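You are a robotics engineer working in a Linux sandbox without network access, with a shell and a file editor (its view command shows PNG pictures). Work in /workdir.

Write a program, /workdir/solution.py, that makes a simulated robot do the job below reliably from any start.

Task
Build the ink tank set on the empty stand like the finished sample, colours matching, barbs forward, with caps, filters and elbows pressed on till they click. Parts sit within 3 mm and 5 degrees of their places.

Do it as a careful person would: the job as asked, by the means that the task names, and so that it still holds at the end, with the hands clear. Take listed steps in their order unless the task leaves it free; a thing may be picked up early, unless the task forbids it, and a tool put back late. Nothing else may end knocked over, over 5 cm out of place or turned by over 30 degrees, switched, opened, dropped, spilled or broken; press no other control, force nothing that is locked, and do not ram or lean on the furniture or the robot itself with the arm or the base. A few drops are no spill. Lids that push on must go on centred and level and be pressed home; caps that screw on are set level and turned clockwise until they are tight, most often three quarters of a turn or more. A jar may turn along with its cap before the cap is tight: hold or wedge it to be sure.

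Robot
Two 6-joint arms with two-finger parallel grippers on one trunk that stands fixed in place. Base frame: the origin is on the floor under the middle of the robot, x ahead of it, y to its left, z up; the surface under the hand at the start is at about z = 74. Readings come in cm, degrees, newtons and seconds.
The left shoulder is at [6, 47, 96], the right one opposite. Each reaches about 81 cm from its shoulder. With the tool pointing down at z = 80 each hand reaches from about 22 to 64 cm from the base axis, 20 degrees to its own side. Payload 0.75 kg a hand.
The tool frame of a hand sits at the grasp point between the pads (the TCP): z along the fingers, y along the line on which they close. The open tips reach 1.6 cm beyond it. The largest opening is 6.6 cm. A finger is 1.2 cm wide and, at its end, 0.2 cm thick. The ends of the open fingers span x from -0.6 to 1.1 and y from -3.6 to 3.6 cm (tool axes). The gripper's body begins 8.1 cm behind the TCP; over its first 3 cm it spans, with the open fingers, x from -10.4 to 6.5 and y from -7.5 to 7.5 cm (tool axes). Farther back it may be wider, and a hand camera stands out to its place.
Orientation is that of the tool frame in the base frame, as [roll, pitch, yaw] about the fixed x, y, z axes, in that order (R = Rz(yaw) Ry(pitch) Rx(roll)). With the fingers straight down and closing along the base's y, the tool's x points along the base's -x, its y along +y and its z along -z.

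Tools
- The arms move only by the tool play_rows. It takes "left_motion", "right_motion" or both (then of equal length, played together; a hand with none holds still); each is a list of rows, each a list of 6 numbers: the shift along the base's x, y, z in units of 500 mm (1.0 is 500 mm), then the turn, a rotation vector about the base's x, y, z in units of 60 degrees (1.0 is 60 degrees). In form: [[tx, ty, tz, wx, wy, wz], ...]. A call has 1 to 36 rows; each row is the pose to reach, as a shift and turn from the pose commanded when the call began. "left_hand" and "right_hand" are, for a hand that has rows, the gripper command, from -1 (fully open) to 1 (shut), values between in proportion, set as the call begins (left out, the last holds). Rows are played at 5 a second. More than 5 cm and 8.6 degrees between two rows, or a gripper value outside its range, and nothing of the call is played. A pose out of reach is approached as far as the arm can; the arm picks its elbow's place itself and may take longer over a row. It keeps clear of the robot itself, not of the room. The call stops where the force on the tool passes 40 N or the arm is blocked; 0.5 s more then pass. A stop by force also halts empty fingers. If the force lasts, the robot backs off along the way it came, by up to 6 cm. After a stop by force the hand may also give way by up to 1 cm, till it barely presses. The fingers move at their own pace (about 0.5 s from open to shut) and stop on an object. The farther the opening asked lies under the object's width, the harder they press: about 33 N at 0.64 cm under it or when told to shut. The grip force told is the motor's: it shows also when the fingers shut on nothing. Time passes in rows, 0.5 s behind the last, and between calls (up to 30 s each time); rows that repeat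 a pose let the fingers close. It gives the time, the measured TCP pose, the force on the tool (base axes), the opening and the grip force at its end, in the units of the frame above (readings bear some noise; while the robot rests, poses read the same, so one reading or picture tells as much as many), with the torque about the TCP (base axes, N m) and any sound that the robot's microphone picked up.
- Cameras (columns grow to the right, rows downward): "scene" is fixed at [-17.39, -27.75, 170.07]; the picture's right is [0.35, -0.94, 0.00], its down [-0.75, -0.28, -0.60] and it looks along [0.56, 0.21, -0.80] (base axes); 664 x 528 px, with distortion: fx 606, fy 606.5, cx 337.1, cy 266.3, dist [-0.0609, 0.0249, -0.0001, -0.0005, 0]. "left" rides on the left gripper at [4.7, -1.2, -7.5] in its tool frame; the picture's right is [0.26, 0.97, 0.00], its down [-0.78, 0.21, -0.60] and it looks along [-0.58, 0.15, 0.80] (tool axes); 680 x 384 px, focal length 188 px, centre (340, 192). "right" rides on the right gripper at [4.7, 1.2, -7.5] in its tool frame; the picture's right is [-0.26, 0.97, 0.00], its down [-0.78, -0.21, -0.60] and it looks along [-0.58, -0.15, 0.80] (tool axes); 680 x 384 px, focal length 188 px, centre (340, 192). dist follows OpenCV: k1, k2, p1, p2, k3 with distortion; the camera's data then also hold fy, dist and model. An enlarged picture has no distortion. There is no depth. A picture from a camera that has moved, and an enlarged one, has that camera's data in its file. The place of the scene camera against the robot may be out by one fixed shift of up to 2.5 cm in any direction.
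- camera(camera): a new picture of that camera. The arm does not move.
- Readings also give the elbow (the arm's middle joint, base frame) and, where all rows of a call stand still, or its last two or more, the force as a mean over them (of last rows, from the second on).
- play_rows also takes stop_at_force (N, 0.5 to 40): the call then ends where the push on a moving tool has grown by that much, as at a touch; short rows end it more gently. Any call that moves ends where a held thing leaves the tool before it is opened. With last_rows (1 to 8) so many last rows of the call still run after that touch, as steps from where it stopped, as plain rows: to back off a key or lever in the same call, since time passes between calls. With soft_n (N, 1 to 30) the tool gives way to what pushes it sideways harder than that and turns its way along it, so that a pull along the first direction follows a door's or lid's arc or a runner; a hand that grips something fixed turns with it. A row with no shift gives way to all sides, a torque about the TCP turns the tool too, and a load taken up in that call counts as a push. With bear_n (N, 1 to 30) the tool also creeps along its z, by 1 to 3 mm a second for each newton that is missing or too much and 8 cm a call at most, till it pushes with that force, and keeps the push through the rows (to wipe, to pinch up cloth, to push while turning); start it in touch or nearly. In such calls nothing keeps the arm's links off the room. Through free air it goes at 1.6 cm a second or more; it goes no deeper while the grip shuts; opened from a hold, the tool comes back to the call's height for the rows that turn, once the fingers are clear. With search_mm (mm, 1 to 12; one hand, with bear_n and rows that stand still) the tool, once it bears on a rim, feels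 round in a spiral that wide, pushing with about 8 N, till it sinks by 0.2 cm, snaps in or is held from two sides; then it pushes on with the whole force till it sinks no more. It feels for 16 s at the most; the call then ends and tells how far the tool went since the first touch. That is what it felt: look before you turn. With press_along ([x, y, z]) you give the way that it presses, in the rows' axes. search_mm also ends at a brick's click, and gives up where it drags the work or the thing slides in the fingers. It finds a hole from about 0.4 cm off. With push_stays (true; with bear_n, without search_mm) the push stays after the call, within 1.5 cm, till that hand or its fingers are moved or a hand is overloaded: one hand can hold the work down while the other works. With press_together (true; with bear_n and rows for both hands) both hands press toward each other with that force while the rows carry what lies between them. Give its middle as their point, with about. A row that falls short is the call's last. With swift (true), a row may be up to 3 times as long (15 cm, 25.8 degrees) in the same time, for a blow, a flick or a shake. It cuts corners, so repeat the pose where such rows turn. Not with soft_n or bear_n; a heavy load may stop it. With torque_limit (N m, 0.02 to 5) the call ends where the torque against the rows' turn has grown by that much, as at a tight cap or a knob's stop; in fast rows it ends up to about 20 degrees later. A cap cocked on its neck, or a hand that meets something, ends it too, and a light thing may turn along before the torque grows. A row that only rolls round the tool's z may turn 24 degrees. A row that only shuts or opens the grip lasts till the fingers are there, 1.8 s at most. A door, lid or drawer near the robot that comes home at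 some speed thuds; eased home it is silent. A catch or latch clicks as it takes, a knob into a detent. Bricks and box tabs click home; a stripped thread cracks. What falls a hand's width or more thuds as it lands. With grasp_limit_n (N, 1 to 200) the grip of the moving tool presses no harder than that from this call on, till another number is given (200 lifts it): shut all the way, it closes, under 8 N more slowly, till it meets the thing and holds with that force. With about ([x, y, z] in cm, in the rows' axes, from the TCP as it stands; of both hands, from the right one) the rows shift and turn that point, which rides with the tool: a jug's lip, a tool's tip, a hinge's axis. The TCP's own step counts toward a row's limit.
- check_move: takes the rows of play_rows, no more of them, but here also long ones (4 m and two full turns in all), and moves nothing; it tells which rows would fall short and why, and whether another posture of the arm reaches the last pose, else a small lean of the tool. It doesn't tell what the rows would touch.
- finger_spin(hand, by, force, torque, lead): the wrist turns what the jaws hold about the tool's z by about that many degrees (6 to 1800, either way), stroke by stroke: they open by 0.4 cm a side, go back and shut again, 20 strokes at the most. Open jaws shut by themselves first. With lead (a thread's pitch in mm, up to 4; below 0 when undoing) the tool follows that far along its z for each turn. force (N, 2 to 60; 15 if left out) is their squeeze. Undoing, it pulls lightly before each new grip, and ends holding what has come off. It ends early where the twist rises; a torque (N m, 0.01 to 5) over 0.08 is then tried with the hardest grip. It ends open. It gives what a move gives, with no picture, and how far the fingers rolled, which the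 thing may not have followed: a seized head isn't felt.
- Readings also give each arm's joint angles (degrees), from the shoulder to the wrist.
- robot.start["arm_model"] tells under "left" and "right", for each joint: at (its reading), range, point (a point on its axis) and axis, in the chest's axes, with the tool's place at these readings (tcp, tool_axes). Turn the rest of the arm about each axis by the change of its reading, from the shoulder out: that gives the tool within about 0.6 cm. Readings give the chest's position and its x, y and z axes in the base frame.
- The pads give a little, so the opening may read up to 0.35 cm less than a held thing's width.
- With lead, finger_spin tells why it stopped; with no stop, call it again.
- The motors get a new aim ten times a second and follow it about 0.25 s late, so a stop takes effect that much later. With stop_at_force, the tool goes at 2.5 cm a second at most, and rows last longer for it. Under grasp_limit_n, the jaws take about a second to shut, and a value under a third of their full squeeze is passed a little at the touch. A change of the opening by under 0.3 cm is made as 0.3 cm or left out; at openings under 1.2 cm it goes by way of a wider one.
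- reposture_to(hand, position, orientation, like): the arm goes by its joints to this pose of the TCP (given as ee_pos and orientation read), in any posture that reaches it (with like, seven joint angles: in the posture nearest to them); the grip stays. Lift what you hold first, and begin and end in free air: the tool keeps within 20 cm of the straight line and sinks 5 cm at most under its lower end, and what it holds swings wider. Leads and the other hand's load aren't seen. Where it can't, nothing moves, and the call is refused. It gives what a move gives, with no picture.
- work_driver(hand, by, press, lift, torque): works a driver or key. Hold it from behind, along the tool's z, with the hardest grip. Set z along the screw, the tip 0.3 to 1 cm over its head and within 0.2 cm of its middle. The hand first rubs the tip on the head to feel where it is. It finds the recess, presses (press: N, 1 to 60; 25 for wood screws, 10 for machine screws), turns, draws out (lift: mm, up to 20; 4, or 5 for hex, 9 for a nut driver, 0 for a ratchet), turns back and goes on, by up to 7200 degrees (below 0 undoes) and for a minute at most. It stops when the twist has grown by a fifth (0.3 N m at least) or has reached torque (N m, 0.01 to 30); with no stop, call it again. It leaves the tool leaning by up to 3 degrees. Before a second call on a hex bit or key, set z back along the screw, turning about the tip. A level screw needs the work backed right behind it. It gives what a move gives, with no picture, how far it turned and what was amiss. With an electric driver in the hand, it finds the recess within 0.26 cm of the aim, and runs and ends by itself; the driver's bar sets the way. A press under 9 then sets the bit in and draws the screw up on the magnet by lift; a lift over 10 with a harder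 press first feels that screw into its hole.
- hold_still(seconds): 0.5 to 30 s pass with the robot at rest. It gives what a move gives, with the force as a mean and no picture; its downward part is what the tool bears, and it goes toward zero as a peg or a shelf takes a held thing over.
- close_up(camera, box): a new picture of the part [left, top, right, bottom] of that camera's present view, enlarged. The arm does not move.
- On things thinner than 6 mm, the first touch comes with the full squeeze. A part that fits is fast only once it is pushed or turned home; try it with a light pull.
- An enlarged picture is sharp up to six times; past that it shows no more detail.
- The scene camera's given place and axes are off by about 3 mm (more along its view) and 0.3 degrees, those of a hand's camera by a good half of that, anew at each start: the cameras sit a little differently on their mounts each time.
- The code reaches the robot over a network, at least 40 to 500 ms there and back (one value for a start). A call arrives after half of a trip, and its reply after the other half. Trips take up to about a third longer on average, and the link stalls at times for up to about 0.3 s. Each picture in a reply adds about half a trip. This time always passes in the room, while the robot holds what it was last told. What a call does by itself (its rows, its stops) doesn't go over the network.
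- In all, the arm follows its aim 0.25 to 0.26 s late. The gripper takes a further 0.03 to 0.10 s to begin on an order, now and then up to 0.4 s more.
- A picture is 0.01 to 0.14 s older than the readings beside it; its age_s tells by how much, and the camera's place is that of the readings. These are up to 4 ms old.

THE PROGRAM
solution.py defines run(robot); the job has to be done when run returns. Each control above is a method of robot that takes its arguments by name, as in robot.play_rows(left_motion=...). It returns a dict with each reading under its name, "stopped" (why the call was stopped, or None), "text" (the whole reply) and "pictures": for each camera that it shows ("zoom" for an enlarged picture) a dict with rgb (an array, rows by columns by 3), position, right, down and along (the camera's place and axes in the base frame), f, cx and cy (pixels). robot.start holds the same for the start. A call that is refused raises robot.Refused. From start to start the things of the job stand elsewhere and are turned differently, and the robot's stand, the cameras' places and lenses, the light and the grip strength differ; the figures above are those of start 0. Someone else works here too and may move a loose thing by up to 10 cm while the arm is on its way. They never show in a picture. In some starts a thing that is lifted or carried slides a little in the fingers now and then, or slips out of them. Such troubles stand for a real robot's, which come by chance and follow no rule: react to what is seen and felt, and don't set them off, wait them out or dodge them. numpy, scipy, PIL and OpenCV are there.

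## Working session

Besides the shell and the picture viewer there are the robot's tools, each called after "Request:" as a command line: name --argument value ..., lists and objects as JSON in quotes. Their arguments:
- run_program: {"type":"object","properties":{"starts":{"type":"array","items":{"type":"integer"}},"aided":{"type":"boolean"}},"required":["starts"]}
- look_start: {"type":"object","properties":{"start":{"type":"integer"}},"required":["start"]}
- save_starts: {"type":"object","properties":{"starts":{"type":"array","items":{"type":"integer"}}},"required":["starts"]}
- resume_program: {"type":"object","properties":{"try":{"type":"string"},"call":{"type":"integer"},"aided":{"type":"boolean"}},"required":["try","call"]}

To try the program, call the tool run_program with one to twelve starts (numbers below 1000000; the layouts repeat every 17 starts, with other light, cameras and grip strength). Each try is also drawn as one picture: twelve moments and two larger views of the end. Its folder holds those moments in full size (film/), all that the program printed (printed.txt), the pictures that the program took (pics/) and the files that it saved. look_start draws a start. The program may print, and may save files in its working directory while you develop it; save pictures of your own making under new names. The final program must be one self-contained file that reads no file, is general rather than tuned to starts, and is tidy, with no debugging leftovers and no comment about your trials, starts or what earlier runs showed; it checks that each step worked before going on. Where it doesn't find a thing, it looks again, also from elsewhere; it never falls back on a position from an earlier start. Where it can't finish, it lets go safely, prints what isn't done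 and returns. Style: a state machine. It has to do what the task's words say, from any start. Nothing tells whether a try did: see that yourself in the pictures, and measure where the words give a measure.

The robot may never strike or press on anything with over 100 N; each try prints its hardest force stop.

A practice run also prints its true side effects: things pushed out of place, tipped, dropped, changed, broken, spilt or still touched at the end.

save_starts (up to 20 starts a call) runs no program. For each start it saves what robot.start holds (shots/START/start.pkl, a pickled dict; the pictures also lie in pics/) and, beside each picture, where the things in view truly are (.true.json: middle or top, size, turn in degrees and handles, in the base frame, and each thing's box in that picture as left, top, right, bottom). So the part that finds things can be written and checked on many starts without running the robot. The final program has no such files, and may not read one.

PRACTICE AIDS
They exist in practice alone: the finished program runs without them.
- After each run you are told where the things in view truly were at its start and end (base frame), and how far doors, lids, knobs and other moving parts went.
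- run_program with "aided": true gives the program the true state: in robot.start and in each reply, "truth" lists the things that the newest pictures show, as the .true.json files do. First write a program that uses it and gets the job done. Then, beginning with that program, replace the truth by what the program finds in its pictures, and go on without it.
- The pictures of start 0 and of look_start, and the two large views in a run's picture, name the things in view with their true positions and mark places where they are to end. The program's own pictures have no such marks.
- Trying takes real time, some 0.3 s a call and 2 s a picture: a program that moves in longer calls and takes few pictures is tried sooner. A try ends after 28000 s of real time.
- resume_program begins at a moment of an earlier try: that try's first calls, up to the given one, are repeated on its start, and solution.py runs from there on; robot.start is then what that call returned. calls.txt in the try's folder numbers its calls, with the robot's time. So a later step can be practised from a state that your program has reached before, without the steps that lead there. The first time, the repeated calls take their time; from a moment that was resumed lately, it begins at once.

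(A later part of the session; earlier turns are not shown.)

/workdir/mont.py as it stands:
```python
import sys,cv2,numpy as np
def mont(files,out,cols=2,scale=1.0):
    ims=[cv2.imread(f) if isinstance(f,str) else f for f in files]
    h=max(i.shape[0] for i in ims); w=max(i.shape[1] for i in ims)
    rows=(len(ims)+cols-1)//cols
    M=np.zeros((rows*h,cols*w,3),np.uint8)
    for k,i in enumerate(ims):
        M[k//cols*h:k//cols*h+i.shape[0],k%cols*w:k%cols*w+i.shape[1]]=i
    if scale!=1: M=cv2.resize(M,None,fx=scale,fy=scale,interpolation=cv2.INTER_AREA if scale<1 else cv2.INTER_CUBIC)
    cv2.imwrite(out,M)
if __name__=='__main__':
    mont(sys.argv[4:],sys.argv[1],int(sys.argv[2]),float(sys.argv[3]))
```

View /workdir/runs/002_start10/pics/000_scene.png

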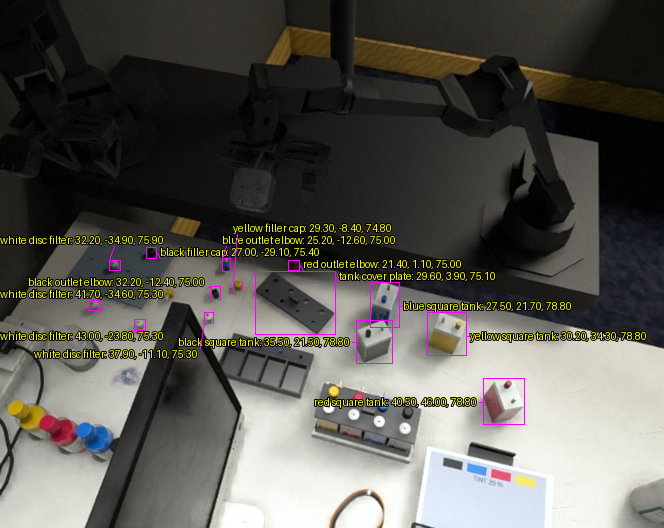

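```bash
cd /workdir; cat shots/10/pics/000_left.true.json | head -c 1500; echo; sed -n 80,300p tmp/all.txt | cut -c1-70 | grep -v filter | grep -v cap
```

```text
{"time_s": 0.0, "things": [{"name": "tank cover plate", "centre": [29.6, 3.9, 75.1], "size": [16.1, 5.6, 2.3], "yaw": -111.0, "tilt": 0, "foot_top_z": [74.0, 76.3], "box": [290, 51, 374, 136]}, {"name": "black square tank", "centre": [35.5, 21.5, 78.8], "size": [3.6, 5.2, 9.6], "yaw": 39.0, "tilt": 0, "foot_top_z": [74.0, 83.6], "box": [387, 141, 425, 173]}, {"name": "blue square tank", "centre": [27.5, 21.7, 78.8], "size": [3.6, 5.2, 9.6], "yaw": 84.0, "tilt": 0, "foot_top_z": [74.0, 83.6], "box": [405, 101, 454, 144]}, {"name": "red square tank", "centre": [40.5, 46.0, 78.8], "size": [3.6, 5.2, 9.6], "yaw": -63.0, "tilt": 0, "foot_top_z": [74.0, 83.6], "box": [463, 186, 502, 218]}, {"name": "yellow square tank", "centre": [30.2, 34.3, 78.8], "size": [3.6, 5.2, 9.6], "yaw": 172.0, "tilt": 0, "foot_top_z": [74.0, 83.6], "box": [447, 136, 499, 174]}, {"name": "black filler cap", "centre": [27.0, -29.1, 75.4], "size": [1.6, 1.6, 1.7], "yaw": 21.0, "tilt": 0, "foot_top_z": [74.6, 76.3], "box": [115, 0, 137, 11]}, {"name": "white disc filter", "centre": [41.7, -34.6, 75.3], "size": [1.7, 1.7, 2.6], "yaw": -35.0, "tilt": 0, "foot_top_z": [74.0, 76.6], "box": [105, 90, 125, 100]}, {"name": "black outlet elbow", "centre": [32.2, -12.4, 75.0], "size": [1.3, 2.4, 2.0], "yaw": -42.0, "tilt": 0, "foot_top_z": [74.0, 76.0], "box": [237, 75, 252, 90]}, {"name": "blue filler cap", "centre": [44.4, -16.3, 74.8], "size": [1.6, 1.6, 1.7], "yaw": -20.0, "tilt": 0, "foot_top_z": [74.0, 75.7], "
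     tank cover plate (31.4, 16.6, 75.1) 81.0 0 (16.1, 5.6, 2.3)
     black square tank (36.6, 33.5, 78.8) 141.0 0 (3.6, 5.2, 9.6)
     blue square tank (40.3, 23.2, 78.8) 22.0 0 (3.6, 5.2, 9.6)
     red square tank (28.1, 41.7, 78.8) 77.0 0 (3.6, 5.2, 9.6)
     yellow square tank (26.5, 34.7, 78.8) -117.0 0 (3.6, 5.2, 9.6)
5 [ 85.46 -39.56 166.3 ] [-0.4103  0.3554 -0.8398] 446.9 (528, 664, 3)
     black outlet elbow (60.4, -44.5, 75.0) 53.0 0 (1.3, 2.4, 2.0)
     blue outlet elbow (51.9, -36.2, 75.6) -28.0 0 (1.3, 2.4, 2.0)
     red outlet elbow (38.1, -25.5, 75.0) 81.0 0 (1.3, 2.4, 2.0)
     tank cover plate (45.1, 5.6, 75.1) -82.0 0 (16.1, 5.6, 2.3)
     black square tank (50.4, 44.3, 78.8) 17.0 0 (3.6, 5.2, 9.6)
     blue square tank (52.4, 30.3, 78.8) 137.0 0 (3.6, 5.2, 9.6)
     red square tank (43.5, 30.2, 78.8) -128.0 0 (3.6, 5.2, 9.6)
     yellow square tank (52.6, 21.0, 78.8) -71.0 0 (3.6, 5.2, 9.6)
6 [120.1  -21.34 180.44] [-0.676   0.1255 -0.7261] 657.5 (528, 664, 3)
     black outlet elbow (35.6, -20.2, 75.0) -140.0 0 (1.3, 2.4, 2.0)
     blue outlet elbow (21.9, -25.2, 75.0) 144.0 0 (1.3, 2.4, 2.0)
     red outlet elbow (22.4, -36.2, 75.0) 167.0 0 (1.3, 2.4, 2.0)
     tank cover plate (32.1, -4.8, 75.1) -93.0 0 (16.1, 5.6, 2.3)
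     black square tank (25.9, 26.4, 78.8) -97.0 0 (3.6, 5.2, 9.6)
     blue square tank (37.7, 41.7, 78.8) 146.0 0 (3.6, 5.2, 9.6)
     red square tank (29.1, 9.3, 78.8) 13.0 0 (3.6, 5.2, 9.6)
     yellow square tank (38.0, 25.6, 78.8) 105.0 0 (3.6, 5.2, 9.6)
7 [-32.16 -44.62 151.73] [ 0.6868  0.3936 -0.611 ] 506.1 (528, 664, 3)
     black outlet elbow (34.1, -41.0, 75.0) 169.0 0 (1.3, 2.4, 2.0)
     blue outlet elbow (55.0, -24.8, 75.0) 21.0 0 (1.3, 2.4, 2.0)
     red outlet elbow (53.7, -38.5, 75.0) 106.0 0 (1.3, 2.4, 2.0)
     tank cover plate (40.1, -8.5, 75.1) 6.0 0 (16.1, 5.6, 2.3)
     black square tank (40.9, 9.8, 78.8) 31.0 0 (3.6, 5.2, 9.6)
     blue square tank (44.5, 1.9, 78.8) 22.0 0 (3.6, 5.2, 9.6)
     red square tank (46.7, 39.1, 78.8) -16.0 0 (3.6, 5.2, 9.6)
     yellow square tank (44.5, 47.0, 78.8) -172.0 0 (3.6, 5.2, 9.6)
8 [119.52  -9.97 180.08] [-0.6915  0.0334 -0.7216] 657.5 (528, 664, 3)
     black outlet elbow (50.3, -43.9, 75.0) -37.0 0 (1.3, 2.4, 2.0)
     blue outlet elbow (28.5, -43.8, 75.0) 12.0 0 (1.3, 2.4, 2.0)
     red outlet elbow (42.1, -39.9, 75.6) 116.0 0 (1.3, 2.4, 2.0)
     tank cover plate (29.7, -14.2, 75.1) -85.0 0 (16.1, 5.6, 2.3)
     black square tank (40.7, 32.8, 78.8) 89.0 0 (3.6, 5.2, 9.6)
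     blue square tank (30.6, 5.9, 78.8) -23.0 0 (3.6, 5.2, 9.6)
     red square tank (41.9, 18.4, 78.8) -110.0 0 (3.6, 5.2, 9.6)
     yellow square tank (31.5, 17.2, 78.8) 68.0 0 (3.6, 5.2, 9.6)
9 [ 94.64 -41.82 144.03] [-0.6811  0.3048 -0.6658] 597.2 (528, 664, 3)
     black outlet elbow (47.9, -46.5, 75.0) 81.0 0 (1.3, 2.4, 2.0)
     blue outlet elbow (49.6, -41.4, 75.0) -83.0 0 (1.3, 2.4, 2.0)
     red outlet elbow (41.9, -11.9, 75.0) -32.0 0 (1.3, 2.4, 2.0)
     tank cover plate (32.0, -10.7, 75.1) -76.0 0 (16.1, 5.6, 2.3)
     black square tank (42.4, 22.9, 78.8) -173.0 0 (3.6, 5.2, 9.6)
     blue square tank (35.3, 22.1, 78.8) 108.0 0 (3.6, 5.2, 9.6)
     red square tank (35.7, 6.0, 78.8) -73.0 0 (3.6, 5.2, 9.6)
     yellow square tank (31.4, 33.2, 78.8) 90.0 0 (3.6, 5.2, 9.6)
10 [ 76.    24.73 166.53] [-0.5215 -0.1437 -0.8411] 512.1 (528, 664, 3
     black outlet elbow (32.2, -12.4, 75.0) -42.0 0 (1.3, 2.4, 2.0)
     blue outlet elbow (25.2, -12.6, 75.0) -72.0 0 (1.3, 2.4, 2.0)
     red outlet elbow (21.4, 1.1, 75.0) -154.0 0 (1.3, 2.4, 2.0)
     tank cover plate (29.6, 3.9, 75.1) -111.0 0 (16.1, 5.6, 2.3)
     black square tank (35.5, 21.5, 78.8) 39.0 0 (3.6, 5.2, 9.6)
     blue square tank (27.5, 21.7, 78.8) 84.0 0 (3.6, 5.2, 9.6)
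     red square tank (40.5, 46.0, 78.8) -63.0 0 (3.6, 5.2, 9.6)
     yellow square tank (30.2, 34.3, 78.8) 172.0 0 (3.6, 5.2, 9.6)
11 [132.12 -23.82 173.73] [-0.7448  0.0997 -0.6598] 657.5 (528, 664, 3
     black outlet elbow (27.9, -54.6, 75.0) 148.0 0 (1.3, 2.4, 2.0)
     blue outlet elbow (41.0, -56.7, 75.0) 94.0 0 (1.3, 2.4, 2.0)
     red outlet elbow (48.3, -27.2, 75.0) -37.0 0 (1.3, 2.4, 2.0)
     tank cover plate (35.8, -3.8, 75.1) -78.0 0 (16.1, 5.6, 2.3)
     black square tank (43.1, 9.9, 78.8) -79.0 0 (3.6, 5.2, 9.6)
     blue square tank (31.4, 27.0, 78.8) 103.0 0 (3.6, 5.2, 9.6)
     red square tank (46.2, 27.4, 78.8) -36.0 0 (3.6, 5.2, 9.6)
     yellow square tank (31.4, 15.7, 78.8) -56.0 0 (3.6, 5.2, 9.6)
12 [ 81.56 -32.27 158.09] [-0.5061  0.3158 -0.8026] 514.3 (528, 664, 3
     black outlet elbow (26.6, -44.1, 75.0) 75.0 0 (1.3, 2.4, 2.0)
     blue outlet elbow (35.8, -18.4, 75.0) 46.0 0 (1.3, 2.4, 2.0)
     red outlet elbow (39.5, -17.7, 75.0) 170.0 0 (1.3, 2.4, 2.0)
     tank cover plate (29.6, -7.3, 75.1) -90.0 0 (16.1, 5.6, 2.3)
     black square tank (31.0, 27.0, 78.8) -171.0 0 (3.6, 5.2, 9.6)
     blue square tank (45.6, 42.6, 78.8) -54.0 0 (3.6, 5.2, 9.6)
     red square tank (41.5, 29.1, 78.8) 55.0 0 (3.6, 5.2, 9.6)
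     yellow square tank (39.9, 16.4, 78.8) 132.0 0 (3.6, 5.2, 9.6)
13 [ 74.7  -54.95 155.77] [-0.4544  0.4653 -0.7596] 463.7 (528, 664, 3
     black outlet elbow (40.6, -47.6, 75.6) -89.0 0 (1.3, 2.4, 2.0)
     blue outlet elbow (35.5, -15.3, 75.0) 110.0 0 (1.3, 2.4, 2.0)
     red outlet elbow (27.8, -11.2, 75.0) -108.0 0 (1.3, 2.4, 2.0)
     tank cover plate (28.7, 4.4, 75.1) -70.0 0 (16.1, 5.6, 2.3)
     black square tank (26.4, 41.6, 78.8) 63.0 0 (3.6, 5.2, 9.6)
     blue square tank (38.0, 17.4, 78.8) 58.0 0 (3.6, 5.2, 9.6)
     red square tank (41.0, 33.1, 78.8) -112.0 0 (3.6, 5.2, 9.6)
     yellow square tank (37.4, 25.3, 78.8) 68.0 0 (3.6, 5.2, 9.6)
14 [ 68.32  91.41 161.28] [-0.29   -0.7338 -0.6144] 657.5 (528, 664, 3
     black outlet elbow (43.3, -16.4, 75.0) 135.0 0 (1.3, 2.4, 2.0)
     blue outlet elbow (48.3, -18.1, 75.0) -82.0 0 (1.3, 2.4, 2.0)
     red outlet elbow (41.9, -20.8, 75.0) -86.0 0 (1.3, 2.4, 2.0)
     tank cover plate (31.9, -9.0, 75.1) -77.0 0 (16.1, 5.6, 2.3)
     black square tank (33.0, 17.7, 78.8) -165.0 0 (3.6, 5.2, 9.6)
     blue square tank (40.2, 34.4, 78.8) -51.0 0 (3.6, 5.2, 9.6)
     red square tank (44.9, 20.1, 78.8) -58.0 0 (3.6, 5.2, 9.6)
     yellow square tank (37.6, 9.9, 78.8) 135.0 0 (3.6, 5.2, 9.6)
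15 [-37.06 -36.53 159.2 ] [ 0.6857  0.2743 -0.6742] 592.5 (528, 664, 3
     black outlet elbow (35.4, -38.8, 75.6) -163.0 0 (1.3, 2.4, 2.0)
     blue outlet elbow (45.1, -37.9, 75.0) 138.0 0 (1.3, 2.4, 2.0)
     red outlet elbow (40.3, -46.9, 75.6) -119.0 0 (1.3, 2.4, 2.0)
     yellow outlet elbow (31.7, -2.3, 75.0) 27.0 0 (1.3, 2.4, 2.0)
     tank cover plate (33.8, -17.5, 75.1) 86.0 0 (16.1, 5.6, 2.3)
     black square tank (41.1, 33.9, 78.8) 99.0 0 (3.6, 5.2, 9.6)
     blue square tank (36.2, 26.8, 78.8) -3.0 0 (3.6, 5.2, 9.6)
     red square tank (39.6, 16.6, 78.8) 35.0 0 (3.6, 5.2, 9.6)
     yellow square tank (28.5, 5.3, 78.8) -97.0 0 (3.6, 5.2, 9.6)
16 [-26.18 -35.08 163.64] [ 0.5221  0.3488 -0.7783] 583.5 (528, 664, 3
     black outlet elbow (31.8, -39.2, 75.6) -74.0 0 (1.3, 2.4, 2.0)
     blue outlet elbow (32.2, -34.4, 75.6) -113.0 0 (1.3, 2.4, 2.0)
     red outlet elbow (26.3, -15.4, 75.0) 156.0 0 (1.3, 2.4, 2.0)
     tank cover plate (29.0, -7.1, 75.1) -9.0 0 (16.1, 5.6, 2.3)
     black square tank (39.8, 25.0, 78.8) 158.0 0 (3.6, 5.2, 9.6)
     blue square tank (30.4, 37.8, 78.8) -142.0 0 (3.6, 5.2, 9.6)
     red square tank (29.8, 23.9, 78.8) -129.0 0 (3.6, 5.2, 9.6)
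     yellow square tank (35.0, 13.8, 78.8) 135.0 0 (3.6, 5.2, 9.6)
```

```bash
cd /workdir; cat > solution.py <<'E'
import numpy as np, pickle
from scipy.spatial.transform import Rotation as Rot
def proj(p,X):
    d=np.array(X,float)-p['position']; z=d@p['along']
    return p['cx']+p['f']*(d@p['right'])/z, p['cy']+p['f']*(d@p['down'])/z
def run(robot):
    log=[]
    def zoom(c,u,v,w,h):
        r=robot.close_up(camera=c,box=[int(u-w/2),int(v-h/2),int(u+w/2),int(v+h/2)]); log.append(r)
        p=r['pictures']['zoom']; print({k:(v if k!='rgb' else v.shape) for k,v in p.items()}, r.get('time'), list(r.keys()))
    rows=[[-0.1*k/10,0.3*k/10,0.1*k/10,0,0,0] for k in range(1,11)]
    r=robot.play_rows(left_motion=rows); print(r['text']); print(r.keys(), r['pictures'].keys()); log.append(r)
    r=robot.camera(camera='scene'); log.append(r); print(r['text']); print(r.get('truth'))
    for (u,v) in [(275,180),(343,240),(400,297),(295,268),(450,360),(520,340),(560,400)]:
        zoom('scene',u,v,110,88)
    pickle.dump(log,open('log.pkl','wb'))
E
```

```text
(no output)
```

Request:
run_program --starts '[0]' --aided true

```text
start 0: the program ran to its end; ended at 7 s after 9 calls; force stops 0; side effects: none; picture: runs/003_start0/film.png
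truly, at the start (base frame, cm): tank cover plate middle [46.0, -17.0, 75.1], turned 0.0 degrees; black square tank middle [47.9, 36.8, 78.8], turned -159.0 degrees; blue square tank middle [42.3, 3.2, 78.8], turned 171.0 degrees; red square tank middle [49.5, 14.0, 78.8], turned -147.0 degrees; yellow square tank middle [40.5, 41.3, 78.8], turned -179.0 degrees; black filler cap middle [32.7, -27.3, 74.8], turned 151.0 degrees; white disc filter middle [49.2, -26.7, 75.3], turned -170.0 degrees; black outlet elbow middle [33.9, -16.3, 75.0], turned -66.0 degrees; blue filler cap middle [54.1, -42.3, 74.8], turned -66.0 degrees; white disc filter middle [33.5, -11.6, 75.3], turned -168.0 degrees; blue outlet elbow middle [42.4, -25.1, 75.0], turned -13.0 degrees; red filler cap middle [39.6, -3.2, 74.8], turned 93.0 degrees; white disc filter middle [55.8, -47.6, 75.3], turned 154.0 degrees; red outlet elbow middle [37.4, -28.9, 74.6], turned 173.0 degrees; yellow filler cap middle [33.7, -32.7, 74.8], turned -145.0 degrees; white disc filter middle [37.8, -23.2, 75.3], turned -141.0 degrees
truly, at the end (base frame, cm): tank cover plate middle [46.0, -17.0, 75.1], turned 0.0 degrees; black square tank middle [47.9, 36.8, 78.8], turned -159.0 degrees; blue square tank middle [42.3, 3.2, 78.8], turned 171.0 degrees; red square tank middle [49.5, 14.0, 78.8], turned -147.0 degrees; yellow square tank middle [40.5, 41.3, 78.8], turned -179.0 degrees; black filler cap middle [32.7, -27.3, 74.8], turned 151.0 degrees; white disc filter middle [49.2, -26.7, 75.3], turned -170.0 degrees; black outlet elbow middle [33.9, -16.3, 75.0], turned -66.0 degrees; blue filler cap middle [54.1, -42.3, 74.8], turned -66.0 degrees; white disc filter middle [33.5, -11.6, 75.3], turned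 -168.0 degrees; blue outlet elbow middle [42.4, -25.1, 75.0], turned -13.0 degrees; red filler cap middle [39.6, -3.2, 74.8], turned 93.0 degrees; white disc filter middle [55.8, -47.6, 75.3], turned 154.0 degrees; red outlet elbow middle [37.4, -28.9, 74.6], turned 173.0 degrees; yellow filler cap middle [33.7, -32.7, 74.8], turned -145.0 degrees; white disc filter middle [37.8, -23.2, 75.3], turned -141.0 degrees
0, 'foot_top_z': [74.0, 76.6]}]
{'position': array([-17.39, -27.75, 170.07]), 'right': array([ 0.3517, -0.9361,  0.    ]), 'down': array([-0.7521, -0.2826, -0.5954]), 'along': array([ 0.5574,  0.2094, -0.8034]), 'f': 3581.8, 'cx': 700.4, 'cy': 773.2, 'age_s': 0.102, 'rgb': (524, 664, 3)} None ['stopped', 'text', '5.91 times; it has an f, cx and cy of its own', 'truth', 'pictures']
{'position': array([-17.39, -27.75, 170.07]), 'right': array([ 0.3517, -0.9361,  0.    ]), 'down': array([-0.7521, -0.2826, -0.5954]), 'along': array([ 0.5574,  0.2094, -0.8034]), 'f': 3602.2, 'cx': 296.8, 'cy': 418.2, 'age_s': 0.105, 'rgb': (524, 664, 3)} None ['stopped', 'text', '5.94 times; it has an f, cx and cy of its own', 'truth', 'pictures']
{'position': array([-17.39, -27.75, 170.07]), 'right': array([ 0.3517, -0.9361,  0.    ]), 'down': array([-0.7521, -0.2826, -0.5954]), 'along': array([ 0.5574,  0.2094, -0.8034]), 'f': 3598.8, 'cx': -43.0, 'cy': 78.9, 'age_s': 0.057, 'rgb': (524, 664, 3)} None ['stopped', 'text', '5.94 times; it has an f, cx and cy of its own', 'truth', 'pictures']
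{'position': array([-17.39, -27.75, 170.07]), 'right': array([ 0.3517, -0.9361,  0.    ]), 'down': array([-0.7521, -0.2826, -0.5954]), 'along': array([ 0.5574,  0.2094, -0.8034]), 'f': 3602.2, 'cx': 582.6, 'cy': 251.5, 'age_s': 0.07, 'rgb': (524, 664, 3)} None ['stopped', 'text', '5.94 times; it has an f, cx and cy of its own', 'truth', 'pictures']
{'position': array([-17.39, -27.75, 170.07]), 'right': array([ 0.3517, -0.9361,  0.    ]), 'down': array([-0.7521, -0.2826, -0.5954]), 'along': array([ 0.5574,  0.2094, -0.8034]), 'f': 3568.4, 'cx': -337.1, 'cy': -293.0, 'age_s': 0.062, 'rgb': (524, 664, 3)} None ['stopped', 'text', '5.89 times; it has an f, cx and cy of its own', 'truth', 'pictures']
{'position': array([-17.39, -27.75, 170.07]), 'right': array([ 0.3517, -0.9361,  0.    ]), 'down': array([-0.7521, -0.2826, -0.5954]), 'along': array([ 0.5574,  0.2094, -0.8034]), 'f': 3558.5, 'cx': -751.6, 'cy': -175.0, 'age_s': 0.082, 'rgb': (524, 664, 3)} None ['stopped', 'text', '5.87 times; it has an f, cx and cy of its own', 'truth', 'pictures']
{'position': array([-17.39, -27.75, 170.07]), 'right': array([ 0.3517, -0.9361,  0.    ]), 'down': array([-0.7521, -0.2826, -0.5954]), 'along': array([ 0.5574,  0.2094, -0.8034]), 'f': 3506.1, 'cx': -975.0, 'cy': -521.7, 'age_s': 0.057, 'rgb': (524, 664, 3)} None ['stopped', 'text', '5.79 times; it has an f, cx and cy of its own', 'truth', 'pictures']
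```

```bash
cd /workdir; ls -R runs/003_start0 | head -50; cat runs/003_start0/calls.txt; head -30 runs/003_start0/printed.txt | cut -c1-400; python3 mont.py tmp/m1.png 3 1 $(ls runs/003_start0/pics/*zoom*.png | head -6)
```

```text
runs/003_start0:
calls.txt
film
film.png
log.pkl
pics
printed.txt
solution.py

runs/003_start0/film:
00_0s.png
01_0s.png
02_0s.png
03_3s.png
04_3s.png
05_3s.png
06_3s.png
07_3s.png
08_3s.png
09_7s.png
10_7s.png
11_7s.png

runs/003_start0/pics:
000_left.json
000_left.png
000_right.json
000_right.png
000_scene.json
000_scene.png
002_scene.json
002_scene.png
003_zoom.json
003_zoom.png
004_zoom.json
004_zoom.png
005_zoom.json
005_zoom.png
006_zoom.json
006_zoom.png
007_zoom.json
007_zoom.png
008_zoom.json
008_zoom.png
009_zoom.json
009_zoom.png
1 2.7 s play_rows
2 3.0 s camera
3 3.5 s close_up
4 3.9 s close_up
5 4.3 s close_up
6 4.8 s close_up
7 5.3 s close_up
8 5.7 s close_up
9 6.2 s close_up
time: 2.7
left_ee_pos: [30.03, 19.61, 107.82]
left_orientation: [179.3, -0.6, 179.6]
left_wrist_force: [3.3, -3.7, 1.0]
left_ft_torque: [-0.09, -0.08, 0.02]
left_finger_gap: 6.59
left_finger_force: 0.0
left_joint angles: [48.7, 1.7, 0.0, 84.5, 0.0, 94.7, 48.3]
left_elbow: [10.49, 41.9, 125.79]
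right_ee_pos: [40.05, -39.98, 104.57]
right_orientation: [179.9, -0.7, -179.9]
right_wrist_force: [1.2, 0.5, 0.4]
right_ft_torque: [-0.06, 0.06, 0.03]
right_finger_gap: 6.59
right_finger_force: 0.1
right_joint angles: [11.5, -1.8, 0.0, 94.8, 0.3, 87.6, 11.3]
right_elbow: [10.89, -46.0, 126.21]
left joints allow a turn about the tool's z of: [220.0, -120.0]
chest position: [0.0, -0.0, 96.0]
chest axes: [[1.0, 0.0, 0.0], [0.0, 1.0, 0.0], [0.0, 0.0, 1.0]]
dict_keys(['stopped', 'text', 'time', 'left_ee_pos', 'left_orientation', 'left_wrist_force', 'left_ft_torque', 'left_finger_gap', 'left_finger_force', 'left_joint angles', 'left_elbow', 'right_ee_pos', 'right_orientation', 'right_wrist_force', 'right_ft_torque', 'right_finger_gap', 'right_finger_force', 'right_joint angles', 'right_elbow', "left joints allow a turn about the tool's z of", 'chest p
taken
[{'name': 'tank cover plate', 'centre': [46.0, -17.0, 75.1], 'size': [16.1, 5.6, 2.3], 'yaw': 0.0, 'tilt': 0, 'foot_top_z': [74.0, 76.3]}, {'name': 'black square tank', 'centre': [47.9, 36.8, 78.8], 'size': [3.6, 5.2, 9.6], 'yaw': -159.0, 'tilt': 0, 'foot_top_z': [74.0, 83.6]}, {'name': 'blue square tank', 'centre': [42.3, 3.2, 78.8], 'size': [3.6, 5.2, 9.6], 'yaw': 171.0, 'tilt': 0, 'foot_top_z':
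{'position': array([-17.39, -27.75, 170.07]), 'right': array([ 0.3517, -0.9361,  0.    ]), 'down': array([-0.7521, -0.2826, -0.5954]), 'along': array([ 0.5574,  0.2094, -0.8034]), 'f': 3581.8, 'cx': 700.4, 'cy': 773.2, 'age_s': 0.102, 'rgb': (524, 664, 3)} None ['stopped', 'text', '5.91 times; it has an f, cx and cy of its own', 'truth', 'pictures']
{'position': array([-17.39, -27.75, 170.07]), 'right': array([ 0.3517, -0.9361,  0.    ]), 'down': array([-0.7521, -0.2826, -0.5954]), 'along': array([ 0.5574,  0.2094, -0.8034]), 'f': 3602.2, 'cx': 296.8, 'cy': 418.2, 'age_s': 0.105, 'rgb': (524, 664, 3)} None ['stopped', 'text', '5.94 times; it has an f, cx and cy of its own', 'truth', 'pictures']
{'position': array([-17.39, -27.75, 170.07]), 'right': array([ 0.3517, -0.9361,  0.    ]), 'down': array([-0.7521, -0.2826, -0.5954]), 'along': array([ 0.5574,  0.2094, -0.8034]), 'f': 3598.8, 'cx': -43.0, 'cy': 78.9, 'age_s': 0.057, 'rgb': (524, 664, 3)} None ['stopped', 'text', '5.94 times; it has an f, cx and cy of its own', 'truth', 'pictures']
{'position': array([-17.39, -27.75, 170.07]), 'right': array([ 0.3517, -0.9361,  0.    ]), 'down': array([-0.7521, -0.2826, -0.5954]), 'along': array([ 0.5574,  0.2094, -0.8034]), 'f': 3602.2, 'cx': 582.6, 'cy': 251.5, 'age_s': 0.07, 'rgb': (524, 664, 3)} None ['stopped', 'text', '5.94 times; it has an f, cx and cy of its own', 'truth', 'pictures']
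{'position': array([-17.39, -27.75, 170.07]), 'right': array([ 0.3517, -0.9361,  0.    ]), 'down': array([-0.7521, -0.2826, -0.5954]), 'along': array([ 0.5574,  0.2094, -0.8034]), 'f': 3568.4, 'cx': -337.1, 'cy': -293.0, 'age_s': 0.062, 'rgb': (524, 664, 3)} None ['stopped', 'text', '5.89 times; it has an f, cx and cy of its own', 'truth', 'pictures']
{'position': array([-17.39, -27.75, 170.07]), 'right': array([ 0.3517, -0.9361,  0.    ]), 'down': array([-0.7521, -0.2826, -0.5954]), 'along': array([ 0.5574,  0.2094, -0.8034]), 'f': 3558.5, 'cx': -751.6, 'cy': -175.0, 'age_s': 0.082, 'rgb': (524, 664, 3)} None ['stopped', 'text', '5.87 times; it has an f, cx and cy of its own', 'truth', 'pictures']
{'position': array([-17.39, -27.75, 170.07]), 'right': array([ 0.3517, -0.9361,  0.    ]), 'down': array([-0.7521, -0.2826, -0.5954]), 'along': array([ 0.5574,  0.2094, -0.8034]), 'f': 3506.1, 'cx': -975.0, 'cy': -521.7, 'age_s': 0.057, 'rgb': (524, 664, 3)} None ['stopped', 'text', '5.79 times; it has an f, cx and cy of its own', 'truth', 'pictures']
```

View /workdir/tmp/m1.png

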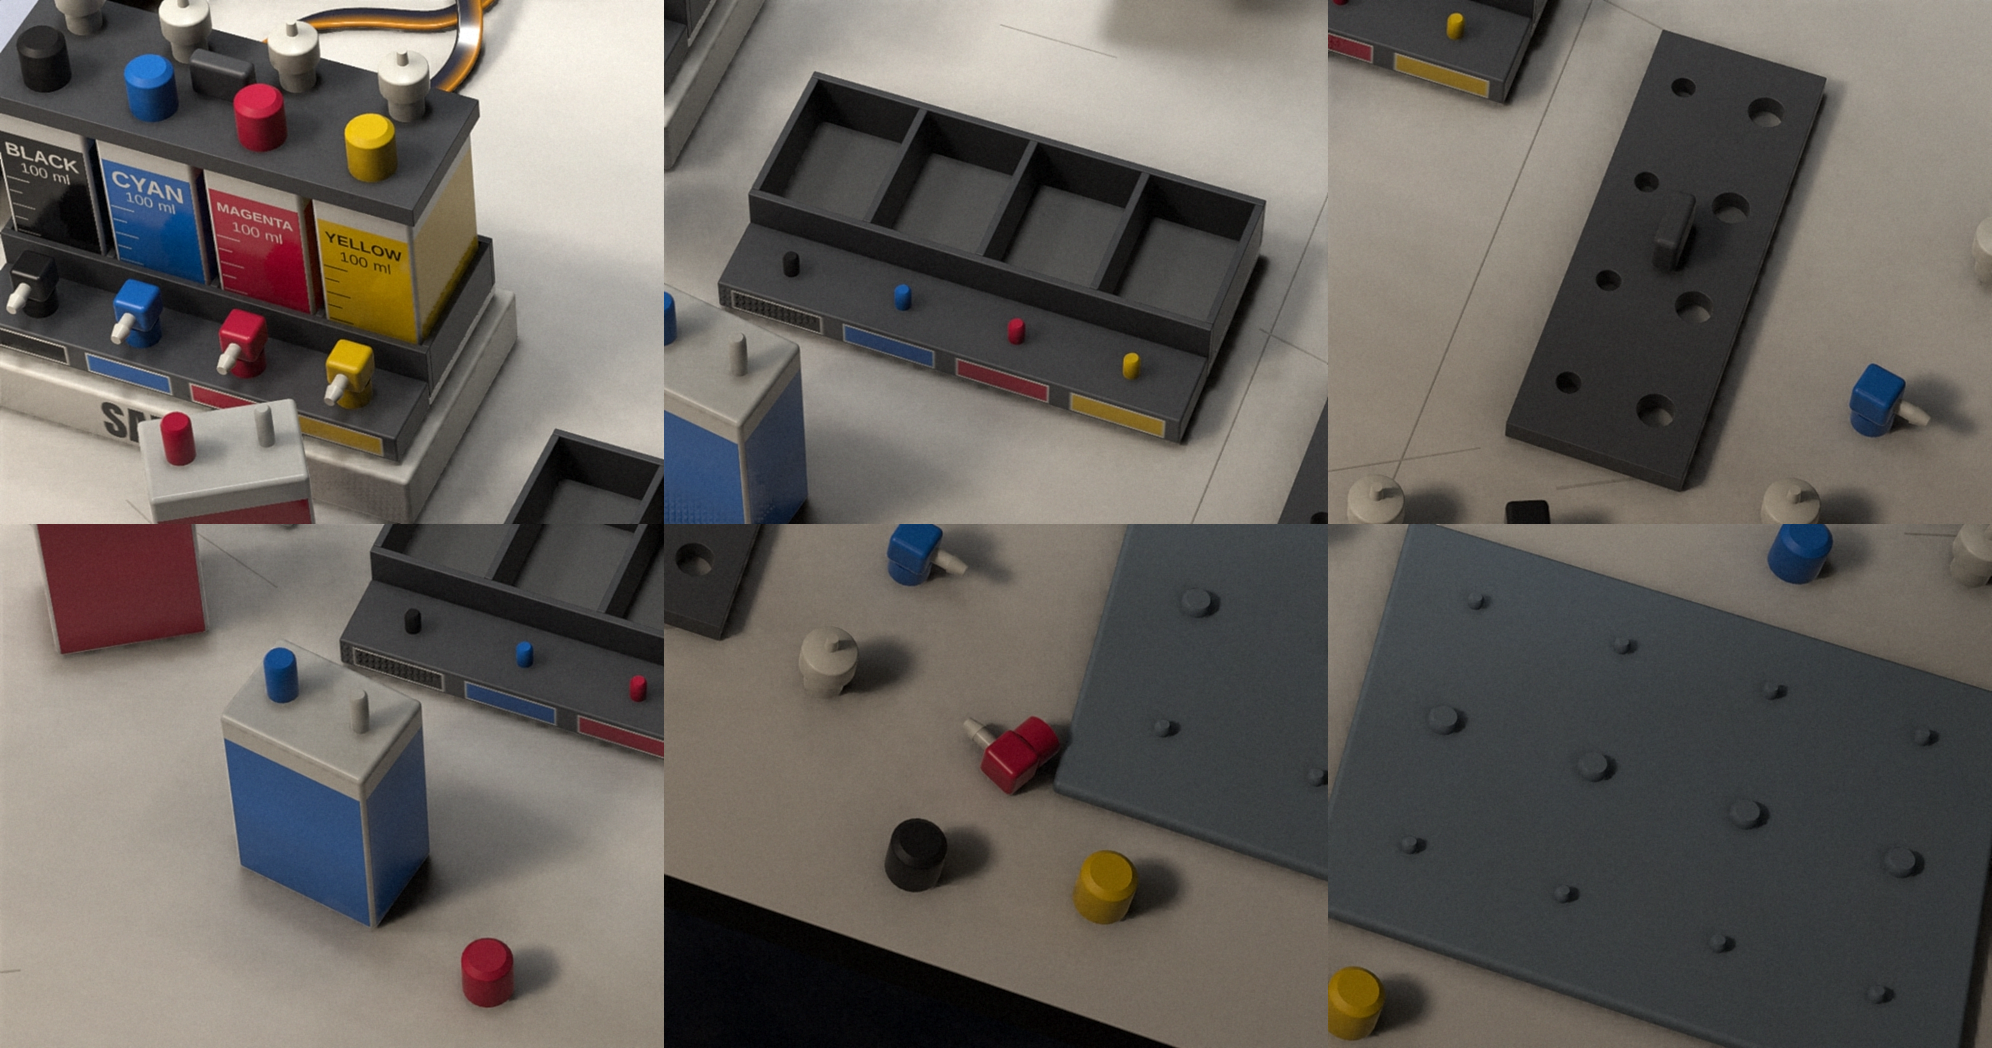

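```bash
cd /workdir; cat > dv.py <<'E'
"""dev helpers (offline)"""
import json,cv2,numpy as np,pickle,glob
from scipy.spatial.transform import Rotation as Rot
from mont import mont
np.set_printoptions(precision=3,suppress=True,linewidth=170)
def load(f):
    f=f.replace('.png','').replace('.json','')
    p=json.load(open(f+'.json'))
    for k in ('position','right','down','along'): p[k]=np.array(p[k],float)
    p['rgb']=cv2.imread(f+'.png')[:,:,::-1].copy()
    return p
def Kd(p): return np.array([[p['f'],0,p['cx']],[0,p.get('fy',p['f']),p['cy']],[0,0,1.]]),np.array(p.get('dist',[0,0,0,0,0]),float)
def Rc(p): return np.stack([p['right'],p['down'],p['along']],1)
def ray(p,u,v):
    K,d=Kd(p); x=cv2.undistortPoints(np.array([[[u,v]]],float),K,d)[0,0]
    r=Rc(p)@np.array([x[0],x[1],1]); return r/np.linalg.norm(r)
def onz(p,u,v,z):
    r=ray(p,u,v); return p['position']+r*(z-p['position'][2])/r[2]
def proj(p,X):
    K,d=Kd(p); Xc=(np.atleast_2d(X)-p['position'])@Rc(p)
    return cv2.projectPoints(Xc.astype(float),np.zeros(3),np.zeros(3),K,d)[0][:,0]
def above(p,u,v,X):
    r=ray(p,u,v); t=((X-p['position'])[:2]@r[:2])/(r[:2]@r[:2]); return p['position']+t*r
E
python3 - <<'E'
from dv import *
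p=load('runs/003_start0/pics/004_zoom')
A=onz(p,56,305,74);B=onz(p,519,442,74);print(A,B,np.linalg.norm(A-B))
print('ledge',above(p,522,414,B), above(p,54,281,A))
zl=75.3
for uv in [(127,272),(239,305),(353,339),(467,374)]: print('peg',onz(p,*uv,zl))
C=onz(p,543,357,zl);print(C,above(p,546,328,C))
for uv in [(85,192),(546,328),(601,201),(150,72)]: print('rim',onz(p,*uv,76.7))
p=load('runs/003_start0/pics/006_zoom'); print('red cap top',onz(p,487,433,75.7),'true 39.6 -3.2')
p=load('runs/003_start0/pics/007_zoom'); print('yellow cap top',onz(p,444,349,75.7),'true 33.7 -32.7')
p=load('runs/003_start0/pics/002_scene')
for n,uv in dict(funnel=(421,235),glass=(520,266),bottleK=(442,190),table1=(603,444),table2=(0,244),table3=(641,93),strip=(570,280),samp1=(290,222),samp2=(236,207),spray=(55,140)).items(): print(n,onz(p,*uv,74))
E
python3 mont.py tmp/m1.png 2 1.4 runs/003_start0/pics/002_scene.png shots/14/pics/000_scene.png shots/15/pics/000_scene.png shots/13/pics/000_scene.png
```

```text
[50.868  6.636 74.   ] [50.929 -9.926 74.   ] 16.56113306079751
ledge [50.934 -9.946 75.554] [50.869  6.633 75.303]
peg [52.097  4.479 75.3  ]
peg [52.102  0.427 75.3  ]
peg [52.092 -3.646 75.3  ]
peg [52.042 -7.675 75.3  ]
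[53.598 -9.804 75.3  ] [53.601 -9.816 76.864]
rim [53.788  6.646 76.7  ]
rim [53.726 -9.784 76.7  ]
rim [59.551 -9.82  76.7  ]
rim [59.609  6.625 76.7  ]
red cap top [40.379 -2.838 75.7  ] true 39.6 -3.2
yellow cap top [ 34.336 -32.554  75.7  ] true 33.7 -32.7
funnel [ 62.815 -16.036  74.   ]
glass [ 62.104 -36.681  74.   ]
bottleK [ 76.711 -16.864  74.   ]
table1 [ 30.642 -56.383  74.   ]
table2 [30.161 64.391 74.   ]
table3 [128.39  -56.233  74.   ]
strip [ 62.18  -46.583  74.   ]
samp1 [56.572 10.538 74.   ]
samp2 [56.403 22.997 74.   ]
spray [60.613 73.031 74.   ]
```

View /workdir/tmp/m1.png

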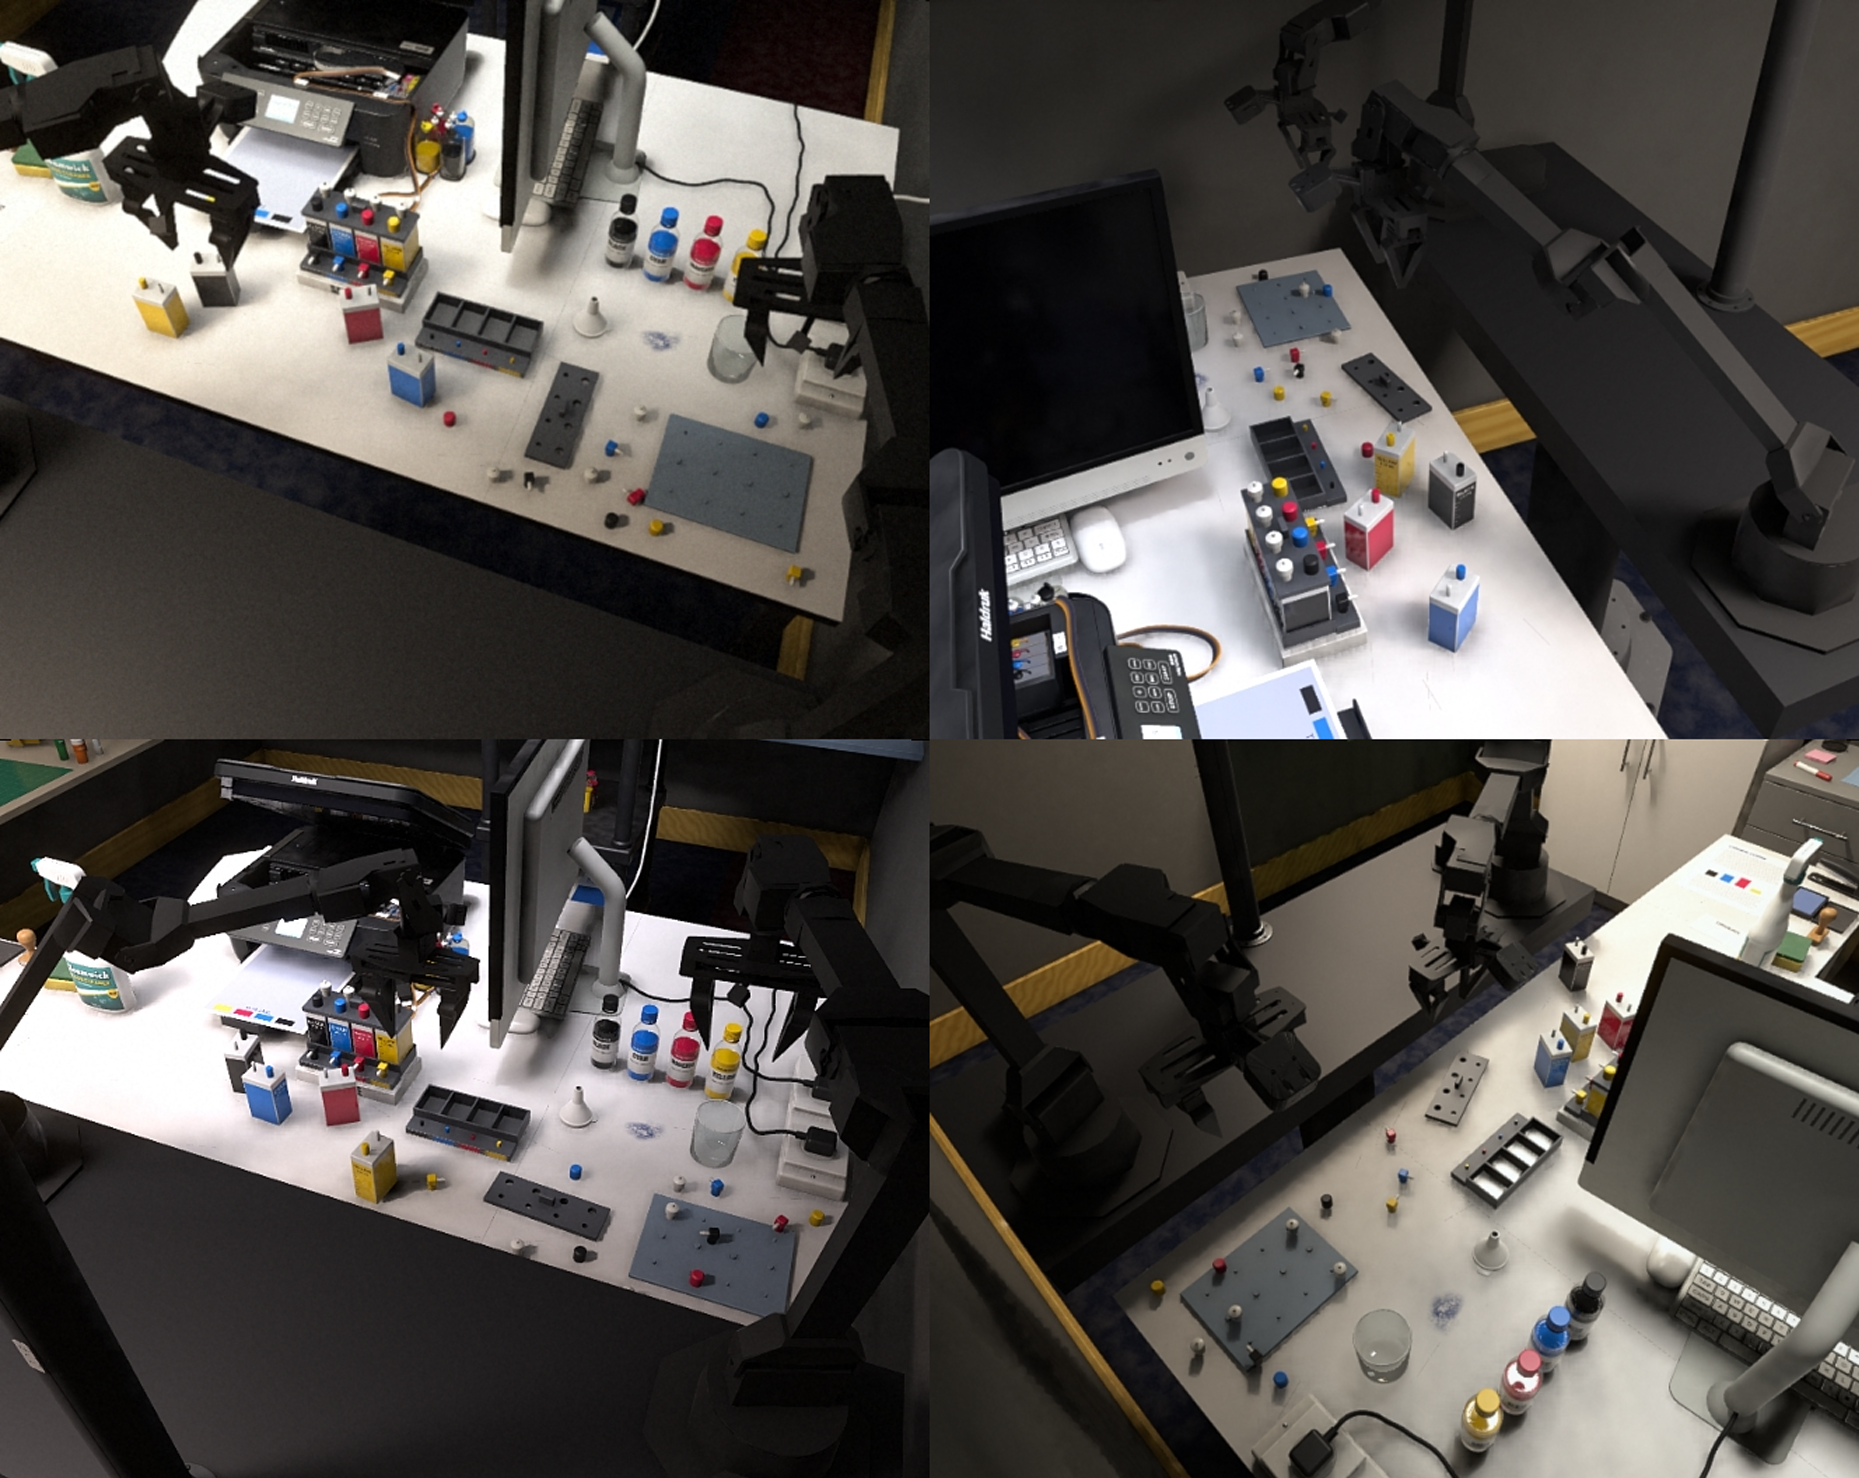

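```bash
cd /workdir; python3 - <<'E'
from dv import *
def frame(p,fl,fr):
    a=onz(p,*fl,76.8);b=onz(p,*fr,76.8); y=(a-b)/np.linalg.norm(a-b); x=np.cross(y,[0,0,1]); print(a,b,np.linalg.norm(a-b)); return (a+b)/2*[1,1,0],np.stack([x,y,[0,0,1]],1)
S=1.4
p0=load('runs/003_start0/pics/002_scene'); p1=load('shots/14/pics/000_scene'); p2=load('shots/15/pics/000_scene')
F0=frame(p0,(433/S,291/S),(544/S,322/S)); F1=frame(p1,((1270-930)/S,513/S),((1250-930)/S,424/S)); F2=frame(p2,(428/S,(1085-739)/S),(531/S,(1110-739)/S))
def tri(L):
    A=np.zeros((3,3));b=np.zeros(3)
    for p,F,uv in L:
        r=F[1].T@ray(p,*uv);o=F[1].T@(p['position']-F[0]);M=np.eye(3)-np.outer(r,r);A+=M;b+=M@o
    return np.linalg.solve(A,b)
print('monitor bottom near corner rel. to stand back edge middle',tri([(p0,F0,(502/S,250/S)),(p1,F1,((1206-930)/S,466/S)),(p2,F2,(492/S,(1046-739)/S))]))
print('top',tri([(p1,F1,((1158-930)/S,170/S)),(p2,F2,(490/S,(783-739)/S))]))
print('funnel top',tri([(p0,F0,(593/S,298/S)),(p1,F1,((1207-930)/S,388/S))]))
E
```

```text
[59.348  7.212 76.8  ] [59.431 -9.921 76.8  ] 17.13383169015699
[54.3   10.988 76.8  ] [52.448 -6.477 76.8  ] 17.562964339062113
[49.889  5.482 76.8  ] [ 50.357 -10.959  76.8  ] 16.447509943651223
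monitor bottom near corner rel. to stand back edge middle [ 7.484  0.893 80.379]
top [  6.544   1.375 121.146]
funnel top [  4.745 -14.433  79.629]
```

```bash
cd /workdir; cat > xlib.py <<'E'
import numpy as np, pickle, time, os
from scipy.spatial.transform import Rotation as Rot
np.set_printoptions(precision=3,suppress=True,linewidth=170)
def down(yaw,pitch=0,roll=0):
    return (Rot.from_euler('z',yaw,degrees=True)*Rot.from_euler('xyz',[180,0,180],degrees=True)*Rot.from_euler('YX',[pitch,roll],degrees=True)).as_matrix()
class X:
    def __init__(s,robot):
        s.robot=robot; s.r=robot.start; s.log=[('start',{}, s.strip(robot.start))]; s.n=0
    def strip(s,r):
        q={k:v for k,v in r.items() if k!='pictures'}
        q['pictures']={c:{k:v for k,v in p.items() if k!='rgb'} for c,p in r.get('pictures',{}).items()}
        return q
    def call(s,name,tag=None,**kw):
        r=getattr(s.robot,name)(**kw); s.n+=1
        if 'left_ee_pos' in r: s.r=r
        s.log.append((name,dict(kw,tag=tag),s.strip(r))); return r
    def pose(s,h): return np.array(s.r[h+'_ee_pos']),Rot.from_euler('xyz',s.r[h+'_orientation'],degrees=True).as_matrix()
    def rel(s,h,d,w=(0,0,0),n=None,hold=0,tag=None,**kw):
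        d=np.array(d,float);w=np.array(w,float)
        n=n or int(max(1,np.ceil(np.linalg.norm(d)/3),np.ceil(np.linalg.norm(w)/7)))
        rows=[list(np.r_[d/50,w/60]*k/n) for k in range(1,n+1)]; rows+=[rows[-1]]*hold
        r=s.call('play_rows',tag,**{h+'_motion':rows},**kw)
        if r['stopped']: print('STOPPED',r['stopped'])
        return r
    def go(s,h,p,R,**kw):
        p0,R0=s.pose(h)
        return s.rel(h,np.array(p)-p0,Rot.from_matrix(R@R0.T).as_rotvec(degrees=True),**kw)
    def grip(s,h,g,**kw): return s.call('play_rows',**{h+'_motion':[[0]*6],h+'_hand':g},**kw)
    def pic(s,c,tag=None): return s.call('camera',tag,camera=c)['pictures'][c]
    def zoom(s,c,u,v,w,hh,tag=None): return s.call('close_up',tag,camera=c,box=[int(u-w/2),int(v-hh/2),int(u+w/2),int(v+hh/2)])['pictures']['zoom']
    def save(s): pickle.dump(s.log,open('log.pkl','wb'))
def proj(p,X):
    d=np.array(X,float)-p['position']; z=d@p['along']
    return p['cx']+p['f']*(d@p['right'])/z, p['cy']+p['f']*(d@p['down'])/z
E
cat > e2.py <<'E'
def run(robot):
    x=X(robot); h='right'; sc=robot.start['pictures']['scene']
    t=time.time(); a=np.random.rand(1000,1000); a@a; s=0
    for i in range(3000000): s+=i
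    print('bench',time.time()-t)
    try:
        x.go('left',[30,35,105],down(0))
        x.go(h,[45,-10,100],down(0))
        x.go(h,[50,-2,90],down(0)); x.pic(h); x.zoom(h,340,170,340,192)
        u,v=proj(sc,[50,-2,98]); x.zoom('scene',u,v,180,150)
        x.grip(h,0.5); print(x.r['right_finger_gap']); x.pic(h); x.zoom(h,340,160,113,64); x.zoom(h,340,160,100,100); x.zoom(h,340,160,40,80)
        x.grip(h,1); print(x.r['right_finger_gap']); x.zoom(h,340,160,113,64)
        x.grip(h,0); print(x.r['right_finger_gap'])
        x.go(h,[54,-2,90],down(90)); x.pic(h); print(x.r['text'])
        u,v=proj(sc,[54,-2,98]); x.zoom('scene',u,v,180,150)
        for ax in range(3):
            for sg in (1,-1,-1,1):
                for k in range(8):
                    d=np.zeros(3); d[ax]=0.1*sg; p0,R0=x.pose(h); x.rel(h,d,tag='small'); p1,R1=x.pose(h)
    finally: x.save()
E
cat xlib.py e2.py > solution.py
```

```text
(no output)
```

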